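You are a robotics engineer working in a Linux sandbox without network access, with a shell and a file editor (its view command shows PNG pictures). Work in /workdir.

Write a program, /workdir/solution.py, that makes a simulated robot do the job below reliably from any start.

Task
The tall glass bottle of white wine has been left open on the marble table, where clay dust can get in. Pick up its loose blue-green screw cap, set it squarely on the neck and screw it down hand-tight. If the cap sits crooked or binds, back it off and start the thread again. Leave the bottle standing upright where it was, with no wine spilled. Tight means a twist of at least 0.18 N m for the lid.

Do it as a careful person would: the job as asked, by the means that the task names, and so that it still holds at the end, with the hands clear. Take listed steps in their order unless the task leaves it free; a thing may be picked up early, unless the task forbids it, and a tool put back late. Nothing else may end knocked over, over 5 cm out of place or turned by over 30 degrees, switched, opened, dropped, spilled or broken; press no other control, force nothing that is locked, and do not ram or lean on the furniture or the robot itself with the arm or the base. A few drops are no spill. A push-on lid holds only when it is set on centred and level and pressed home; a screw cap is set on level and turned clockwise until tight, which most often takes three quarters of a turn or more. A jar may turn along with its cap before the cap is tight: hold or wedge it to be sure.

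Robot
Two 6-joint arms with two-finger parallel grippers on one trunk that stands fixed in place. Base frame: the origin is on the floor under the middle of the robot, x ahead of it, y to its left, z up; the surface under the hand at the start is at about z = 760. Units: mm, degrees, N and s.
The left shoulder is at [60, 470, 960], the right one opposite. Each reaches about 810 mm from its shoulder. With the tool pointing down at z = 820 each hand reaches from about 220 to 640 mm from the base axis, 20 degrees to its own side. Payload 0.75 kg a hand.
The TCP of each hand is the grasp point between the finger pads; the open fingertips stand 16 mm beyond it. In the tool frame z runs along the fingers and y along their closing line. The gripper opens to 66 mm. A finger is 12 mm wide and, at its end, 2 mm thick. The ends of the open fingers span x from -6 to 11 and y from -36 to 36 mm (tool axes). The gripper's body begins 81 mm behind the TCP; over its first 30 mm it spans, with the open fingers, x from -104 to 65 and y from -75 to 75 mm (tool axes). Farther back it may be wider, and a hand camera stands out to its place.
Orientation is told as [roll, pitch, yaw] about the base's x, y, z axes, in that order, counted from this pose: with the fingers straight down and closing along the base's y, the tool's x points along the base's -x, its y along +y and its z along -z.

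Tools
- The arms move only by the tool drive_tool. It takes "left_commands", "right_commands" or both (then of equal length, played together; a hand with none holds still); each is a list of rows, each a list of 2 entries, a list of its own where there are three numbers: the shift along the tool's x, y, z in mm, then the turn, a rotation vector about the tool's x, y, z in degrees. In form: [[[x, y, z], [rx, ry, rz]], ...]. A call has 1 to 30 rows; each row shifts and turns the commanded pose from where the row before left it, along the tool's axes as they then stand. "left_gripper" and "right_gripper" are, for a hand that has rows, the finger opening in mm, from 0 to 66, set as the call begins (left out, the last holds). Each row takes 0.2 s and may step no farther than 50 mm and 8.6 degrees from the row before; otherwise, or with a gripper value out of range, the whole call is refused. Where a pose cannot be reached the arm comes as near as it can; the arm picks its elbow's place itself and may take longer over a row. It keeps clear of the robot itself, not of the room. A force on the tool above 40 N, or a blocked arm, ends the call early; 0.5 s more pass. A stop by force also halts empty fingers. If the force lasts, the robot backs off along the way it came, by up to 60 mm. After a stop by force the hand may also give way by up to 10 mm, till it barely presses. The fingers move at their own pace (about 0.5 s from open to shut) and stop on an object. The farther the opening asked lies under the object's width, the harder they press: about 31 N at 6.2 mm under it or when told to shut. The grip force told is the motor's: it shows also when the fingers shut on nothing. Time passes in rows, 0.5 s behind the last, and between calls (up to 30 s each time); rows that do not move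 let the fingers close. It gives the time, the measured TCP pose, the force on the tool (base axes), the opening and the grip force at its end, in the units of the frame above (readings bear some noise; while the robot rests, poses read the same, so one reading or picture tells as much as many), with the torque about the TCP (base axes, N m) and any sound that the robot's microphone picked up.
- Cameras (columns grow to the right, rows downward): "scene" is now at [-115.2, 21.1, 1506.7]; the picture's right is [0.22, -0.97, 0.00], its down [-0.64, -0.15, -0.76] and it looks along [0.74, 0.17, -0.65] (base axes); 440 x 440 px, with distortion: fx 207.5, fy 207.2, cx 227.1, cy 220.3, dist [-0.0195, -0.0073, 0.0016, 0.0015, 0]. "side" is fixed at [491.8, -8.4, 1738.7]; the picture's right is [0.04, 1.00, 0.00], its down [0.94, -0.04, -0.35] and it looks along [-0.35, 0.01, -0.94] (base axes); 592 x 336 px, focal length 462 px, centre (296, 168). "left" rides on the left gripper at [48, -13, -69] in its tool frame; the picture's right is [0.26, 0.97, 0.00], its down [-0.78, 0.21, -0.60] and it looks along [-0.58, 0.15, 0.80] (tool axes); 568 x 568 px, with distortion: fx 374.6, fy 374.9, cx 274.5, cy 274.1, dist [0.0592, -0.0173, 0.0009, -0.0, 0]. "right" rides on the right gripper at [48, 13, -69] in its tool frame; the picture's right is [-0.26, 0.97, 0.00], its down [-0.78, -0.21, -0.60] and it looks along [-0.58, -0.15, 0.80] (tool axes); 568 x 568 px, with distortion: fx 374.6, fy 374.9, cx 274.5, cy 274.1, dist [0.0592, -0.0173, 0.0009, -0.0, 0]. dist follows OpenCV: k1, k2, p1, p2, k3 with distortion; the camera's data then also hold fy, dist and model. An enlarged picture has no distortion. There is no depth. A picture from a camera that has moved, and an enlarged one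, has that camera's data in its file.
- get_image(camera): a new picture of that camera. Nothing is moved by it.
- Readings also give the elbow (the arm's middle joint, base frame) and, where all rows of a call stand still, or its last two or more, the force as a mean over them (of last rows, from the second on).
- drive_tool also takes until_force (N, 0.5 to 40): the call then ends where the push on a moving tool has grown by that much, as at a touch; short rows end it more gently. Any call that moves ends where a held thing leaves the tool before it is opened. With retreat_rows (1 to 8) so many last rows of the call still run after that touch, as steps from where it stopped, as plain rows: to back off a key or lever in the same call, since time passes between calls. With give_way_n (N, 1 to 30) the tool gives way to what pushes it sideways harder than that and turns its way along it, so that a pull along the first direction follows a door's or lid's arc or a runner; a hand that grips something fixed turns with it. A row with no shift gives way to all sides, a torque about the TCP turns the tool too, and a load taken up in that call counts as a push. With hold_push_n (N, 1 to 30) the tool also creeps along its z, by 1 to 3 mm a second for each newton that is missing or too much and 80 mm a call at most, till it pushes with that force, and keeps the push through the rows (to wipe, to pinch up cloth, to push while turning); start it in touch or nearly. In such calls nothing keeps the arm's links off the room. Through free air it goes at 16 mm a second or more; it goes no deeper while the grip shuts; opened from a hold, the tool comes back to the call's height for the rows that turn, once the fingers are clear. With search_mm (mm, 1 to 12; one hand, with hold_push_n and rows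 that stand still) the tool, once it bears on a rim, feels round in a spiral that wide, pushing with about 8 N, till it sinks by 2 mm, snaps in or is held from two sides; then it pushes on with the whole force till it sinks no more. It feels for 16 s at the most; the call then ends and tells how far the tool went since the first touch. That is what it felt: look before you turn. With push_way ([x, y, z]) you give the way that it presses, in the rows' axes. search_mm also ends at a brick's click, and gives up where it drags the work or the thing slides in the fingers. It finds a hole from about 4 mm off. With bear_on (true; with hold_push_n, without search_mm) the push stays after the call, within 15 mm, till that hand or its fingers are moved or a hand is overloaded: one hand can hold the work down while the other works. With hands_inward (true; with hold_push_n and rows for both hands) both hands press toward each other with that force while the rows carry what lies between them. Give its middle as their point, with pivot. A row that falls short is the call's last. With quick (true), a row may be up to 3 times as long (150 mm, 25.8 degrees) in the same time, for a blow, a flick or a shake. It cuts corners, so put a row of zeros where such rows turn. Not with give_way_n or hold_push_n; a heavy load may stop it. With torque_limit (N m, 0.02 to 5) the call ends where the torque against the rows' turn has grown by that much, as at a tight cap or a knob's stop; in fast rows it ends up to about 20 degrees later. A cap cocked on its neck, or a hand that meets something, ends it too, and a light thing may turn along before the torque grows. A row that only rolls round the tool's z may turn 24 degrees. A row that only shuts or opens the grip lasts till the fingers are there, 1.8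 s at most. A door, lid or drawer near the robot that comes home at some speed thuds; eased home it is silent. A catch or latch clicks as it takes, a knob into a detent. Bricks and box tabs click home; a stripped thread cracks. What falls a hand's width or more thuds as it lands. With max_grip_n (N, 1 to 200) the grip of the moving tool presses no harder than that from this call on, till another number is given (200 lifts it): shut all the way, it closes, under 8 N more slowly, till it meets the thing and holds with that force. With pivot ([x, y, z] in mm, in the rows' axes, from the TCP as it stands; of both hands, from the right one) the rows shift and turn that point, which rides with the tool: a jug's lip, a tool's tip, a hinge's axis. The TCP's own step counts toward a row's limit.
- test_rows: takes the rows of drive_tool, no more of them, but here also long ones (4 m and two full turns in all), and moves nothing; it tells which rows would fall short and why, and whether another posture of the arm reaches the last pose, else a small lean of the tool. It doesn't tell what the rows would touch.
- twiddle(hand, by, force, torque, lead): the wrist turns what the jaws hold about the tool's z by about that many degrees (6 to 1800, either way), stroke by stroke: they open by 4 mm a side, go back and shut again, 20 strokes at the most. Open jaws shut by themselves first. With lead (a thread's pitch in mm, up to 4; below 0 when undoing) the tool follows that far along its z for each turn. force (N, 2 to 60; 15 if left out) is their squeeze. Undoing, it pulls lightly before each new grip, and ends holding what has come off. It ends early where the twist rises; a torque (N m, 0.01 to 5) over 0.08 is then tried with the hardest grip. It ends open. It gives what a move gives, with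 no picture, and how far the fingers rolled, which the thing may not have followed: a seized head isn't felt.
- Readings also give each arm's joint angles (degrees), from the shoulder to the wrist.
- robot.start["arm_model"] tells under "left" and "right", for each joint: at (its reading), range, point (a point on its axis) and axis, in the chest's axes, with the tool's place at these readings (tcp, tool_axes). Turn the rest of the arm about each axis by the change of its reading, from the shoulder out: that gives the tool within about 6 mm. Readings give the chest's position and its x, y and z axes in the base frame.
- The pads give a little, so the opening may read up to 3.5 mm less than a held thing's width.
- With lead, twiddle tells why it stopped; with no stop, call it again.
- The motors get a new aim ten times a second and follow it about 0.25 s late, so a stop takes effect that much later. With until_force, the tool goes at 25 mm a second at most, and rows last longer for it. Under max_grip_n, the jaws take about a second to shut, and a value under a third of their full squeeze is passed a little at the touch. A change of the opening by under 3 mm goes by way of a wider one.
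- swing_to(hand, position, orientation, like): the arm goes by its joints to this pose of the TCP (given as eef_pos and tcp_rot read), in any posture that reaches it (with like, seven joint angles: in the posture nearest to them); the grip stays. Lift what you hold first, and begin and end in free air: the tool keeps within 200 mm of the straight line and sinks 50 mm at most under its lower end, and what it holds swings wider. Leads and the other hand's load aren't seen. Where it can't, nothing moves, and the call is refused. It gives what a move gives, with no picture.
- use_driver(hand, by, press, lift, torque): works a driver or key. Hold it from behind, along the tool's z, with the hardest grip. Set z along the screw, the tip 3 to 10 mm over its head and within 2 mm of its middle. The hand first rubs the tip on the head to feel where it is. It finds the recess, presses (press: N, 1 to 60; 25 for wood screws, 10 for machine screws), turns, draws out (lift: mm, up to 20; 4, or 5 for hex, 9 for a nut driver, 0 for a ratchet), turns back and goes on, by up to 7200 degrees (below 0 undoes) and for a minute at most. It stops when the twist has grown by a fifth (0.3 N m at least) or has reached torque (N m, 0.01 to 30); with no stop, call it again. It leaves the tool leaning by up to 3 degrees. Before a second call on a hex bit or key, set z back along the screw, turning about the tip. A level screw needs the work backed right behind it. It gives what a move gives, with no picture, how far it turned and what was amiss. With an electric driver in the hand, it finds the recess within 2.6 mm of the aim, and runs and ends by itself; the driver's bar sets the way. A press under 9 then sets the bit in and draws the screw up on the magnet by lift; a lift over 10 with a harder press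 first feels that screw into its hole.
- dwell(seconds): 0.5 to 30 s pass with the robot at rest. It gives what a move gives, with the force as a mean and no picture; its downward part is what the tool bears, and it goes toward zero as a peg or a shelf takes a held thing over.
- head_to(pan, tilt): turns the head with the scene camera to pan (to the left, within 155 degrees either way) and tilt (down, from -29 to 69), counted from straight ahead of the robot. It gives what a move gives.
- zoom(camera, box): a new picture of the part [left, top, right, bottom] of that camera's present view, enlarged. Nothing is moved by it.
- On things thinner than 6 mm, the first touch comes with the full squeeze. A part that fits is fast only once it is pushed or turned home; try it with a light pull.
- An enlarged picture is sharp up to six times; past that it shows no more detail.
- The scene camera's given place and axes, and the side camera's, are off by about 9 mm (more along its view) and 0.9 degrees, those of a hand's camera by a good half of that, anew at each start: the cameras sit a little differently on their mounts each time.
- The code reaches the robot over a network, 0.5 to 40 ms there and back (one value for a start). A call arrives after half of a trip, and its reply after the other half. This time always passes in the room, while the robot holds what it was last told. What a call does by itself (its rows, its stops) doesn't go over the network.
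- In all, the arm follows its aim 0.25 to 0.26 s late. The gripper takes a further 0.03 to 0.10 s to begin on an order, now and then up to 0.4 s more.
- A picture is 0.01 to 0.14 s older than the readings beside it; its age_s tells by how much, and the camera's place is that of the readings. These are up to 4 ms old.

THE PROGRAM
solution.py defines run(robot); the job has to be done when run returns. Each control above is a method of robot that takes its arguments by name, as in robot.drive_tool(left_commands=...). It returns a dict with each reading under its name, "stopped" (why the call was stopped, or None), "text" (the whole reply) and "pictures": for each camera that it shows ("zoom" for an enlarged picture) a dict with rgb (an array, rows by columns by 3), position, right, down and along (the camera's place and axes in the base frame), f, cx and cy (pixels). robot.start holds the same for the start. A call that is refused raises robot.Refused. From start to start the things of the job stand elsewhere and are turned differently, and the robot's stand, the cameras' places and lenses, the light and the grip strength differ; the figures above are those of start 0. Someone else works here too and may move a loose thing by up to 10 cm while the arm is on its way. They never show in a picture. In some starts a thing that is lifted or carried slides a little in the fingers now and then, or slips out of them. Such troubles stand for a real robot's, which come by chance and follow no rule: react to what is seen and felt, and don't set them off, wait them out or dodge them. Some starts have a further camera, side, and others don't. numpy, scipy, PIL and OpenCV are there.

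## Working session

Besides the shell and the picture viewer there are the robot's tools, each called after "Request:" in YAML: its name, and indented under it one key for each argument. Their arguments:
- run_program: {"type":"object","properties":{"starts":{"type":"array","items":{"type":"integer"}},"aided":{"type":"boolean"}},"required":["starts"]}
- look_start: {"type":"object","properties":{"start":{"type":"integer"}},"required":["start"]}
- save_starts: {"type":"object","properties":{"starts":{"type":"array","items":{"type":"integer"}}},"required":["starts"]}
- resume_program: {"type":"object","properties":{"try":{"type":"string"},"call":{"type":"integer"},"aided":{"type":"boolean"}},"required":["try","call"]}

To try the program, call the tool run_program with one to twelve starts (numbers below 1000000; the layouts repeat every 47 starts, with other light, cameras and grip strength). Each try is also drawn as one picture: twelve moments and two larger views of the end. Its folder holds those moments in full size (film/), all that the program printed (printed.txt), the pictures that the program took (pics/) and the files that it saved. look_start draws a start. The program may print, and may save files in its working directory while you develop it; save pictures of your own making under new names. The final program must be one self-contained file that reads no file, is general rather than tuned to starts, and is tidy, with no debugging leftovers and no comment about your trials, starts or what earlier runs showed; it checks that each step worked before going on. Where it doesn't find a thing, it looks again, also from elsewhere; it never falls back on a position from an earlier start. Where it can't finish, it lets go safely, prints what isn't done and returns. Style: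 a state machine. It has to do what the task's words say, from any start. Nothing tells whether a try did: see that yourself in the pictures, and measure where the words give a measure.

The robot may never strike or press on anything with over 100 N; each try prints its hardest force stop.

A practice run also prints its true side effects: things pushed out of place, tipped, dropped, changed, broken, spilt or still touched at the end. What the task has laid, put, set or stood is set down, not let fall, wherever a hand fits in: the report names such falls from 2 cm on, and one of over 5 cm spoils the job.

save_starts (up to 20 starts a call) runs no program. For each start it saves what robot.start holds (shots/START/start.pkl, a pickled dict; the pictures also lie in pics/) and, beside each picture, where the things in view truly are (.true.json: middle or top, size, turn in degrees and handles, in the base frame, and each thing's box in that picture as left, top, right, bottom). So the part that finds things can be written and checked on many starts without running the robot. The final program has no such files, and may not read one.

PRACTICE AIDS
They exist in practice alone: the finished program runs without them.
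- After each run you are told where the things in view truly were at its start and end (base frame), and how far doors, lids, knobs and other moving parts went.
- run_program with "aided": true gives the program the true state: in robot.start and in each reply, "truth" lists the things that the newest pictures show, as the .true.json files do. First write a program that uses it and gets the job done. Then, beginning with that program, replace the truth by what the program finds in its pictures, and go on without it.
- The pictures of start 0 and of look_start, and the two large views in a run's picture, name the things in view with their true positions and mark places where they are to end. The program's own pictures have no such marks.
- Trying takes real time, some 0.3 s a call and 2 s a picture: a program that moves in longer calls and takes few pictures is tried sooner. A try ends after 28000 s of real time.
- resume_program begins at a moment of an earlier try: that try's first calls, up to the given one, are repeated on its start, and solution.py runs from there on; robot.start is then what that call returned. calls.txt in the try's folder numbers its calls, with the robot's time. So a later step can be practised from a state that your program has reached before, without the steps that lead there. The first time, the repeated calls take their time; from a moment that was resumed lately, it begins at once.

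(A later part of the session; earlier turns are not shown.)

Request:
run_program:
  starts: [142,143,144,145,147,148,149,150]
  aided: true

```text
start 142: the program ran to its end; ended at 97 s after 105 calls; force stops 0; side effects: none; picture: runs/032_start142/film.png
truly, at the start (base frame, mm): white wine bottle middle [395.0, 4.0, 908.0], turned -171.0 degrees; small spray bottle trigger middle [543.0, 548.0, 940.0], turned to -0.0 degrees (shut 0.0, open 20.0); small spray bottle middle [549.0, 519.0, 872.0], turned -80.0 degrees; lid middle [370.0, -70.0, 772.0], turned 180.0 degrees; stirring stick middle [579.0, -80.0, 853.0], turned -177.0 degrees; glaze brush middle [571.0, -70.0, 854.0], turned -174.0 degrees
truly, at the end (base frame, mm): white wine bottle middle [395.0, 4.0, 908.0], turned -171.0 degrees; small spray bottle trigger middle [543.0, 548.0, 940.0], turned to -0.0 degrees (shut 0.0, open 20.0); banding wheel top middle [610.0, -290.0, 817.0], turned to 0.0 degrees (shut 0.0, open 360.0); small spray bottle middle [549.0, 519.0, 872.0], turned -80.0 degrees; round paintbrush middle [666.0, 332.0, 847.0], turned -148.0 degrees; filbert paintbrush middle [682.0, 345.0, 858.0], turned -141.0 degrees; small round sponge middle [560.0, 360.0, 774.0]; stirring stick middle [579.0, -80.0, 853.0], turned -177.0 degrees; liner paintbrush middle [699.0, 338.0, 850.0], turned -132.0 degrees; bisque tile middle [550.0, 220.0, 764.0], turned -176.0 degrees; lid middle [349.0, -115.0, 772.0], turned 180.0 degrees; flat paintbrush middle [691.0, 339.0, 830.0], turned -144.0 degrees; flat paintbrush middle [705.0, 325.0, 845.0], turned -169.0 degrees; glaze jar lid middle [580.0, 70.0, 844.0], turned -90.0 degrees; banding wheel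 middle [610.0, -290.0, 781.0], turned 180.0 degrees; mop paintbrush middle [700.0, 278.0, 829.0], turned -162.0 degrees
truly, parts that move: small spray bottle trigger turns from 0 (shut) to 20 (open) degrees: -0 at the start, -0 to -0 on the way, -0 at the end; banding wheel top turns from 0 (shut) to 360 (open) degrees: 0 at the start, 0 to 0 on the way, 0 at the end
carry: the cap has slipped out

start 143: the program ran to its end; ended at 105 s after 118 calls; force stops 0; side effects: none; picture: runs/032_start143/film.png
truly, at the start (base frame, mm): white wine bottle middle [408.0, 55.0, 908.0], turned 3.0 degrees; lid middle [370.0, -20.0, 772.0], turned 180.0 degrees; glaze jar lid middle [580.0, 120.0, 844.0], turned -90.0 degrees; stirring stick middle [579.0, -30.0, 853.0], turned -177.0 degrees; glaze brush middle [571.0, -20.0, 854.0], turned -174.0 degrees
truly, at the end (base frame, mm): white wine bottle middle [408.0, 55.0, 908.0], turned 3.0 degrees; small spray bottle trigger middle [543.0, 598.0, 940.0], turned to -0.0 degrees (shut 0.0, open 20.0); banding wheel top middle [610.0, -240.0, 817.0], turned to 0.0 degrees (shut 0.0, open 360.0); round paintbrush middle [666.0, 382.0, 847.0], turned -148.0 degrees; glaze jar lid middle [580.0, 120.0, 844.0], turned -90.0 degrees; filbert paintbrush middle [682.0, 395.0, 858.0], turned -141.0 degrees; small spray bottle middle [549.0, 569.0, 872.0], turned -80.0 degrees; bisque tile middle [550.0, 270.0, 764.0], turned -176.0 degrees; small round sponge middle [560.0, 410.0, 774.0]; liner paintbrush middle [699.0, 388.0, 850.0], turned -132.0 degrees; mop paintbrush middle [700.0, 328.0, 829.0], turned -162.0 degrees; flat paintbrush middle [691.0, 389.0, 830.0], turned -144.0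 degrees; flat paintbrush middle [705.0, 375.0, 845.0], turned -169.0 degrees; detail paintbrush middle [715.0, 341.0, 849.0], turned -125.0 degrees; banding wheel middle [610.0, -240.0, 781.0], turned 180.0 degrees; flat paintbrush middle [709.0, 334.0, 834.0], turned -163.0 degrees
truly, parts that move: small spray bottle trigger turns from 0 (shut) to 20 (open) degrees: -0 at the start, -0 to -0 on the way, -0 at the end; banding wheel top turns from 0 (shut) to 360 (open) degrees: 0 at the start, 0 to 0 on the way, 0 at the end
carry: the cap has slipped out

start 144: the program ran to its end; ended at 94 s after 105 calls; force stops 0; side effects: none; picture: runs/032_start144/film.png
truly, at the start (base frame, mm): white wine bottle middle [428.0, 33.0, 908.0], turned -36.0 degrees; lid middle [370.0, -70.0, 772.0], turned 180.0 degrees; glaze jar lid middle [580.0, 70.0, 844.0], turned -90.0 degrees; stirring stick middle [579.0, -80.0, 853.0], turned -177.0 degrees
truly, at the end (base frame, mm): white wine bottle middle [428.0, 33.0, 908.0], turned -36.0 degrees; banding wheel top middle [610.0, -290.0, 817.0], turned to 0.0 degrees (shut 0.0, open 360.0); small spray bottle middle [549.0, 519.0, 872.0], turned -80.0 degrees; round paintbrush middle [666.0, 332.0, 847.0], turned -148.0 degrees; filbert paintbrush middle [682.0, 345.0, 858.0], turned -141.0 degrees; small round sponge middle [560.0, 360.0, 774.0]; stirring stick middle [579.0, -80.0, 853.0], turned -177.0 degrees; liner paintbrush middle [699.0, 338.0, 850.0], turned -132.0 degrees; bisque tile middle [550.0, 220.0, 764.0], turned -176.0 degrees; banding wheel middle [610.0, -290.0, 781.0], turned 180.0 degrees; glaze brush middle [571.0, -70.0, 854.0], turned -174.0 degrees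; lid middle [342.0, -110.0, 772.0], turned -180.0 degrees; flat paintbrush middle [691.0, 339.0, 830.0], turned -144.0 degrees; flat paintbrush middle [705.0, 325.0, 845.0], turned -169.0 degrees; mop paintbrush middle [700.0, 278.0, 829.0], turned -162.0 degrees; glaze jar lid middle [580.0, 70.0, 844.0], turned -90.0 degrees
truly, parts that move: banding wheel top turns from 0 (shut) to 360 (open) degrees: 0 at the start, 0 to 0 on the way, 0 at the end; small spray bottle trigger turns from 0 (shut) to 20 (open) degrees: -0 at the start, -0 to -0 on the way, -0 at the end
carry: the cap has slipped out

start 145: the program ran to its end; ended at 105 s after 118 calls; force stops 0; side effects: none; picture: runs/032_start145/film.png
truly, at the start (base frame, mm): white wine bottle middle [402.0, 67.0, 908.0], turned 128.0 degrees; lid middle [370.0, -120.0, 772.0], turned 180.0 degrees; stirring stick middle [579.0, -130.0, 853.0], turned -177.0 degrees; glaze brush middle [571.0, -120.0, 854.0], turned -174.0 degrees; glaze jar lid middle [580.0, 20.0, 844.0], turned -90.0 degrees
truly, at the end (base frame, mm): white wine bottle middle [402.0, 67.0, 908.0], turned 128.0 degrees; small spray bottle trigger middle [543.0, 498.0, 940.0], turned to -0.0 degrees (shut 0.0, open 20.0); small spray bottle middle [549.0, 469.0, 872.0], turned -80.0 degrees; stirring stick middle [579.0, -130.0, 853.0], turned -177.0 degrees; banding wheel top middle [610.0, -340.0, 817.0], turned to 0.0 degrees (shut 0.0, open 360.0); round paintbrush middle [666.0, 282.0, 847.0], turned -148.0 degrees; filbert paintbrush middle [682.0, 295.0, 858.0], turned -141.0 degrees; glaze brush middle [571.0, -120.0, 854.0], turned -174.0 degrees; small round sponge middle [560.0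, 310.0, 774.0]; lid middle [376.0, -118.0, 772.0], turned -172.0 degrees; liner paintbrush middle [699.0, 288.0, 850.0], turned -132.0 degrees; flat paintbrush middle [691.0, 289.0, 830.0], turned -144.0 degrees; flat paintbrush middle [705.0, 275.0, 845.0], turned -169.0 degrees; banding wheel middle [610.0, -340.0, 781.0], turned 180.0 degrees; bisque tile middle [550.0, 170.0, 764.0], turned -176.0 degrees; mop paintbrush middle [700.0, 228.0, 829.0], turned -162.0 degrees
truly, parts that move: small spray bottle trigger turns from 0 (shut) to 20 (open) degrees: -0 at the start, -0 to -0 on the way, -0 at the end; banding wheel top turns from 0 (shut) to 360 (open) degrees: 0 at the start, 0 to 0 on the way, 0 at the end
carry: the cap has slipped out

start 147: the program ran to its end; ended at 61 s after 75 calls; force stops 0; side effects: none; picture: runs/032_start147/film.png
truly, at the start (base frame, mm): white wine bottle middle [388.0, 191.0, 908.0], turned -158.0 degrees; unfired clay tile middle [450.0, -535.0, 765.0], turned 174.0 degrees; calliper leg middle [329.0, -647.0, 766.0], turned to 0.0 degrees (shut 0.0, open 60.0); calliper wing nut middle [255.0, -670.0, 774.0], turned to 0.0 degrees (shut 0.0, open 180.0); glaze jar lid middle [580.0, 120.0, 844.0], turned -90.0 degrees
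truly, at the end (base frame, mm): white wine bottle middle [388.0, 191.0, 908.0], turned -158.0 degrees; small spray bottle trigger middle [543.0, 599.0, 940.0], turned to -0.0 degrees (shut 0.0, open 20.0); banding wheel top middle [610.0, -240.0, 817.0], turned to 0.0 degrees (shut 0.0, open 360.0); round paintbrush middle [666.0, 382.0, 847.0], turned -148.0 degrees; glaze jar lid middle [580.0, 120.0, 844.0], turned -90.0 degrees; lid middle [315.0, -430.0, 772.0], turned -146.0 degrees; filbert paintbrush middle [681.0, 396.0, 858.0], turned -141.0 degrees; small spray bottle middle [548.0, 569.0, 872.0], turned -80.0 degrees; bisque tile middle [550.0, 270.0, 764.0], turned -176.0 degrees; small round sponge middle [560.0, 410.0, 774.0]; liner paintbrush middle [699.0, 389.0, 850.0], turned -132.0 degrees; flat paintbrush middle [705.0, 375.0, 845.0], turned -169.0 degrees; detail paintbrush middle [714.0, 341.0, 849.0], turned -125.0 degrees; banding wheel middle [610.0, -240.0, 781.0], turned 180.0 degrees; unfired clay bowl middle [620.0, -450.0, 787.0], turned -180.0 degrees; round paintbrush middle [711.0, 356.0, 836.0], turned 170.0 degrees
truly, parts that move: calliper leg turns from 0 (shut) to 60 (open) degrees: 0 at the start, 0 to 0 on the way, 0 at the end; calliper wing nut turns from 0 (shut) to 180 (open) degrees: 0 at the start, 0 to 0 on the way, 0 at the end; banding wheel top turns from 0 (shut) to 360 (open) degrees: 0 at the start, 0 to 0 on the way, 0 at the end; small spray bottle trigger turns from 0 (shut) to 20 (open) degrees: -0 at the start, -0 to -0 on the way, -0 at the end
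carry: the cap has slipped out
approach: no hand can take the cap and bring it to the neck
approach: no hand can take the cap and bring it to the neck
approach: no hand can take the cap and bring it to the neck
approach: no hand can take the cap and bring it to the neck
approach: no hand can take the cap and bring it to the neck
approach: no hand can take the cap and bring it to the neck
not done: the cap is not on the bottle

start 148: the program ran to its end; ended at 132 s after 135 calls; force stops 0; side effects: none; picture: runs/032_start148/film.png
truly, at the start (base frame, mm): white wine bottle middle [391.0, 165.0, 908.0], turned -20.0 degrees; unfired clay tile middle [450.0, -535.0, 765.0], turned 174.0 degrees; glaze jar lid middle [580.0, 120.0, 844.0], turned -90.0 degrees; calliper leg middle [329.0, -647.0, 766.0], turned to 0.0 degrees (shut 0.0, open 60.0); calliper wing nut middle [255.0, -670.0, 774.0], turned to 0.0 degrees (shut 0.0, open 180.0); lid middle [370.0, -20.0, 772.0], turned -180.0 degrees
truly, at the end (base frame, mm): white wine bottle middle [391.0, 165.0, 908.0], turned -20.0 degrees; small spray bottle trigger middle [543.0, 599.0, 940.0], turned to -0.0 degrees (shut 0.0, open 20.0); round paintbrush middle [666.0, 382.0, 847.0], turned -148.0 degrees; glaze jar lid middle [580.0, 120.0, 844.0], turned -90.0 degrees; filbert paintbrush middle [681.0, 396.0, 858.0], turned -141.0 degrees; banding wheel top middle [610.0, -240.0, 817.0], turned to 0.0 degrees (shut 0.0, open 360.0); bisque tile middle [550.0, 270.0, 764.0], turned -176.0 degrees; small round sponge middle [560.0, 410.0, 774.0]; small spray bottle middle [548.0, 569.0, 872.0], turned -80.0 degrees; liner paintbrush middle [699.0, 389.0, 850.0],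 turned -132.0 degrees; mop paintbrush middle [700.0, 329.0, 829.0], turned -162.0 degrees; flat paintbrush middle [705.0, 375.0, 845.0], turned -169.0 degrees; flat paintbrush middle [691.0, 389.0, 830.0], turned -144.0 degrees; detail paintbrush middle [714.0, 341.0, 849.0], turned -125.0 degrees; flat paintbrush middle [709.0, 334.0, 834.0], turned -163.0 degrees; glaze jar middle [580.0, 120.0, 804.0], turned -90.0 degrees
truly, parts that move: calliper leg turns from 0 (shut) to 60 (open) degrees: 0 at the start, 0 to 0 on the way, 0 at the end; calliper wing nut turns from 0 (shut) to 180 (open) degrees: 0 at the start, 0 to 0 on the way, 0 at the end; small spray bottle trigger turns from 0 (shut) to 20 (open) degrees: -0 at the start, -0 to -0 on the way, -0 at the end; banding wheel top turns from 0 (shut) to 360 (open) degrees: 0 at the start, 0 to 0 on the way, 0 at the end
carry: the cap has slipped out

start 149: the program ran to its end; ended at 214 s after 223 calls; force stops 0; side effects: wine bottle/cap on the floor; picture: runs/032_start149/film.png
truly, at the start (base frame, mm): white wine bottle middle [393.0, 91.0, 908.0], turned -106.0 degrees; lid middle [370.0, -120.0, 772.0], turned 180.0 degrees; stirring stick middle [579.0, -130.0, 853.0], turned -177.0 degrees; glaze brush middle [571.0, -120.0, 854.0], turned -174.0 degrees
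truly, at the end (base frame, mm): white wine bottle middle [393.0, 91.0, 908.0], turned -106.0 degrees; small spray bottle middle [549.0, 469.0, 872.0], turned -80.0 degrees; round paintbrush middle [666.0, 282.0, 847.0], turned -148.0 degrees; stirring stick middle [579.0, -130.0, 853.0], turned -177.0 degrees; banding wheel top middle [610.0, -340.0, 817.0], turned to 0.0 degrees (shut 0.0, open 360.0); filbert paintbrush middle [682.0, 295.0, 858.0], turned -141.0 degrees; small round sponge middle [560.0, 310.0, 774.0]; glaze brush middle [571.0, -120.0, 854.0], turned -174.0 degrees; banding wheel middle [610.0, -340.0, 781.0], turned 180.0 degrees; mop paintbrush middle [700.0, 228.0, 829.0], turned -162.0 degrees; detail paintbrush middle [715.0, 241.0, 849.0], turned -125.0 degrees; bisque tile middle [550.0, 170.0, 764.0], turned -176.0 degrees; round paintbrush middle [711.0, 255.0, 836.0], turned 170.0 degrees; round paintbrush middle [708.0, 267.0, 829.0], turned -137.0 degrees; brush beaker middle [600.0, -120.0, 808.0], turned 180.0 degrees; flat paintbrush middle [709.0, 234.0, 834.0], turned -163.0 degrees
truly, parts that move: small spray bottle trigger turns from 0 (shut) to 20 (open) degrees: -0 at the start, -0 to -0 on the way, -0 at the end; banding wheel top turns from 0 (shut) to 360 (open) degrees: 0 at the start, 0 to 0 on the way, 0 at the end
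carry: the cap has slipped out
come_to_cap: the cap on the neck is not where it was
come_to_cap: the cap on the neck is not where it was
come_to_cap: the cap on the neck is not where it was
come_to_cap: the cap on the neck is not where it was
come_to_cap: the cap on the neck is not where it was
come_to_cap: the cap on the neck is not where it was
not done: the cap is not screwed down tight

start 150: the program ran to its end; ended at 96 s after 113 calls; force stops 0; side effects: none; picture: runs/032_start150/film.png
truly, at the start (base frame, mm): white wine bottle middle [474.0, -39.0, 908.0], turned -91.0 degrees; lid middle [370.0, -120.0, 772.0], turned 180.0 degrees; stirring stick middle [579.0, -130.0, 853.0], turned -177.0 degrees; glaze jar lid middle [580.0, 20.0, 844.0], turned -90.0 degrees; glaze brush middle [571.0, -120.0, 854.0], turned -174.0 degrees
truly, at the end (base frame, mm): white wine bottle middle [474.0, -39.0, 908.0], turned -91.0 degrees; small spray bottle middle [549.0, 469.0, 872.0], turned -80.0 degrees; banding wheel top middle [610.0, -340.0, 817.0], turned to 0.0 degrees (shut 0.0, open 360.0); stirring stick middle [579.0, -130.0, 853.0], turned -177.0 degrees; round paintbrush middle [666.0, 282.0, 847.0], turned -148.0 degrees; lid middle [332.0, -160.0, 772.0], turned 179.0 degrees; filbert paintbrush middle [682.0, 295.0, 858.0], turned -141.0 degrees; glaze brush middle [571.0, -120.0, 854.0], turned -174.0 degrees; small round sponge middle [560.0, 310.0, 774.0]; liner paintbrush middle [699.0, 288.0, 850.0], turned -132.0 degrees; banding wheel middle [610.0, -340.0, 781.0], turned 180.0 degrees; flat paintbrush middle [691.0, 289.0, 830.0], turned -144.0 degrees; flat paintbrush middle [705.0, 275.0, 845.0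], turned -169.0 degrees; brush beaker middle [600.0, -120.0, 808.0], turned 180.0 degrees; bisque tile middle [550.0, 170.0, 764.0], turned -176.0 degrees; mop paintbrush middle [700.0, 228.0, 829.0], turned -162.0 degrees
truly, parts that move: banding wheel top turns from 0 (shut) to 360 (open) degrees: 0 at the start, 0 to 0 on the way, 0 at the end; small spray bottle trigger turns from 0 (shut) to 20 (open) degrees: -0 at the start, -0 to -0 on the way, -0 at the end
carry: the cap has slipped out
```

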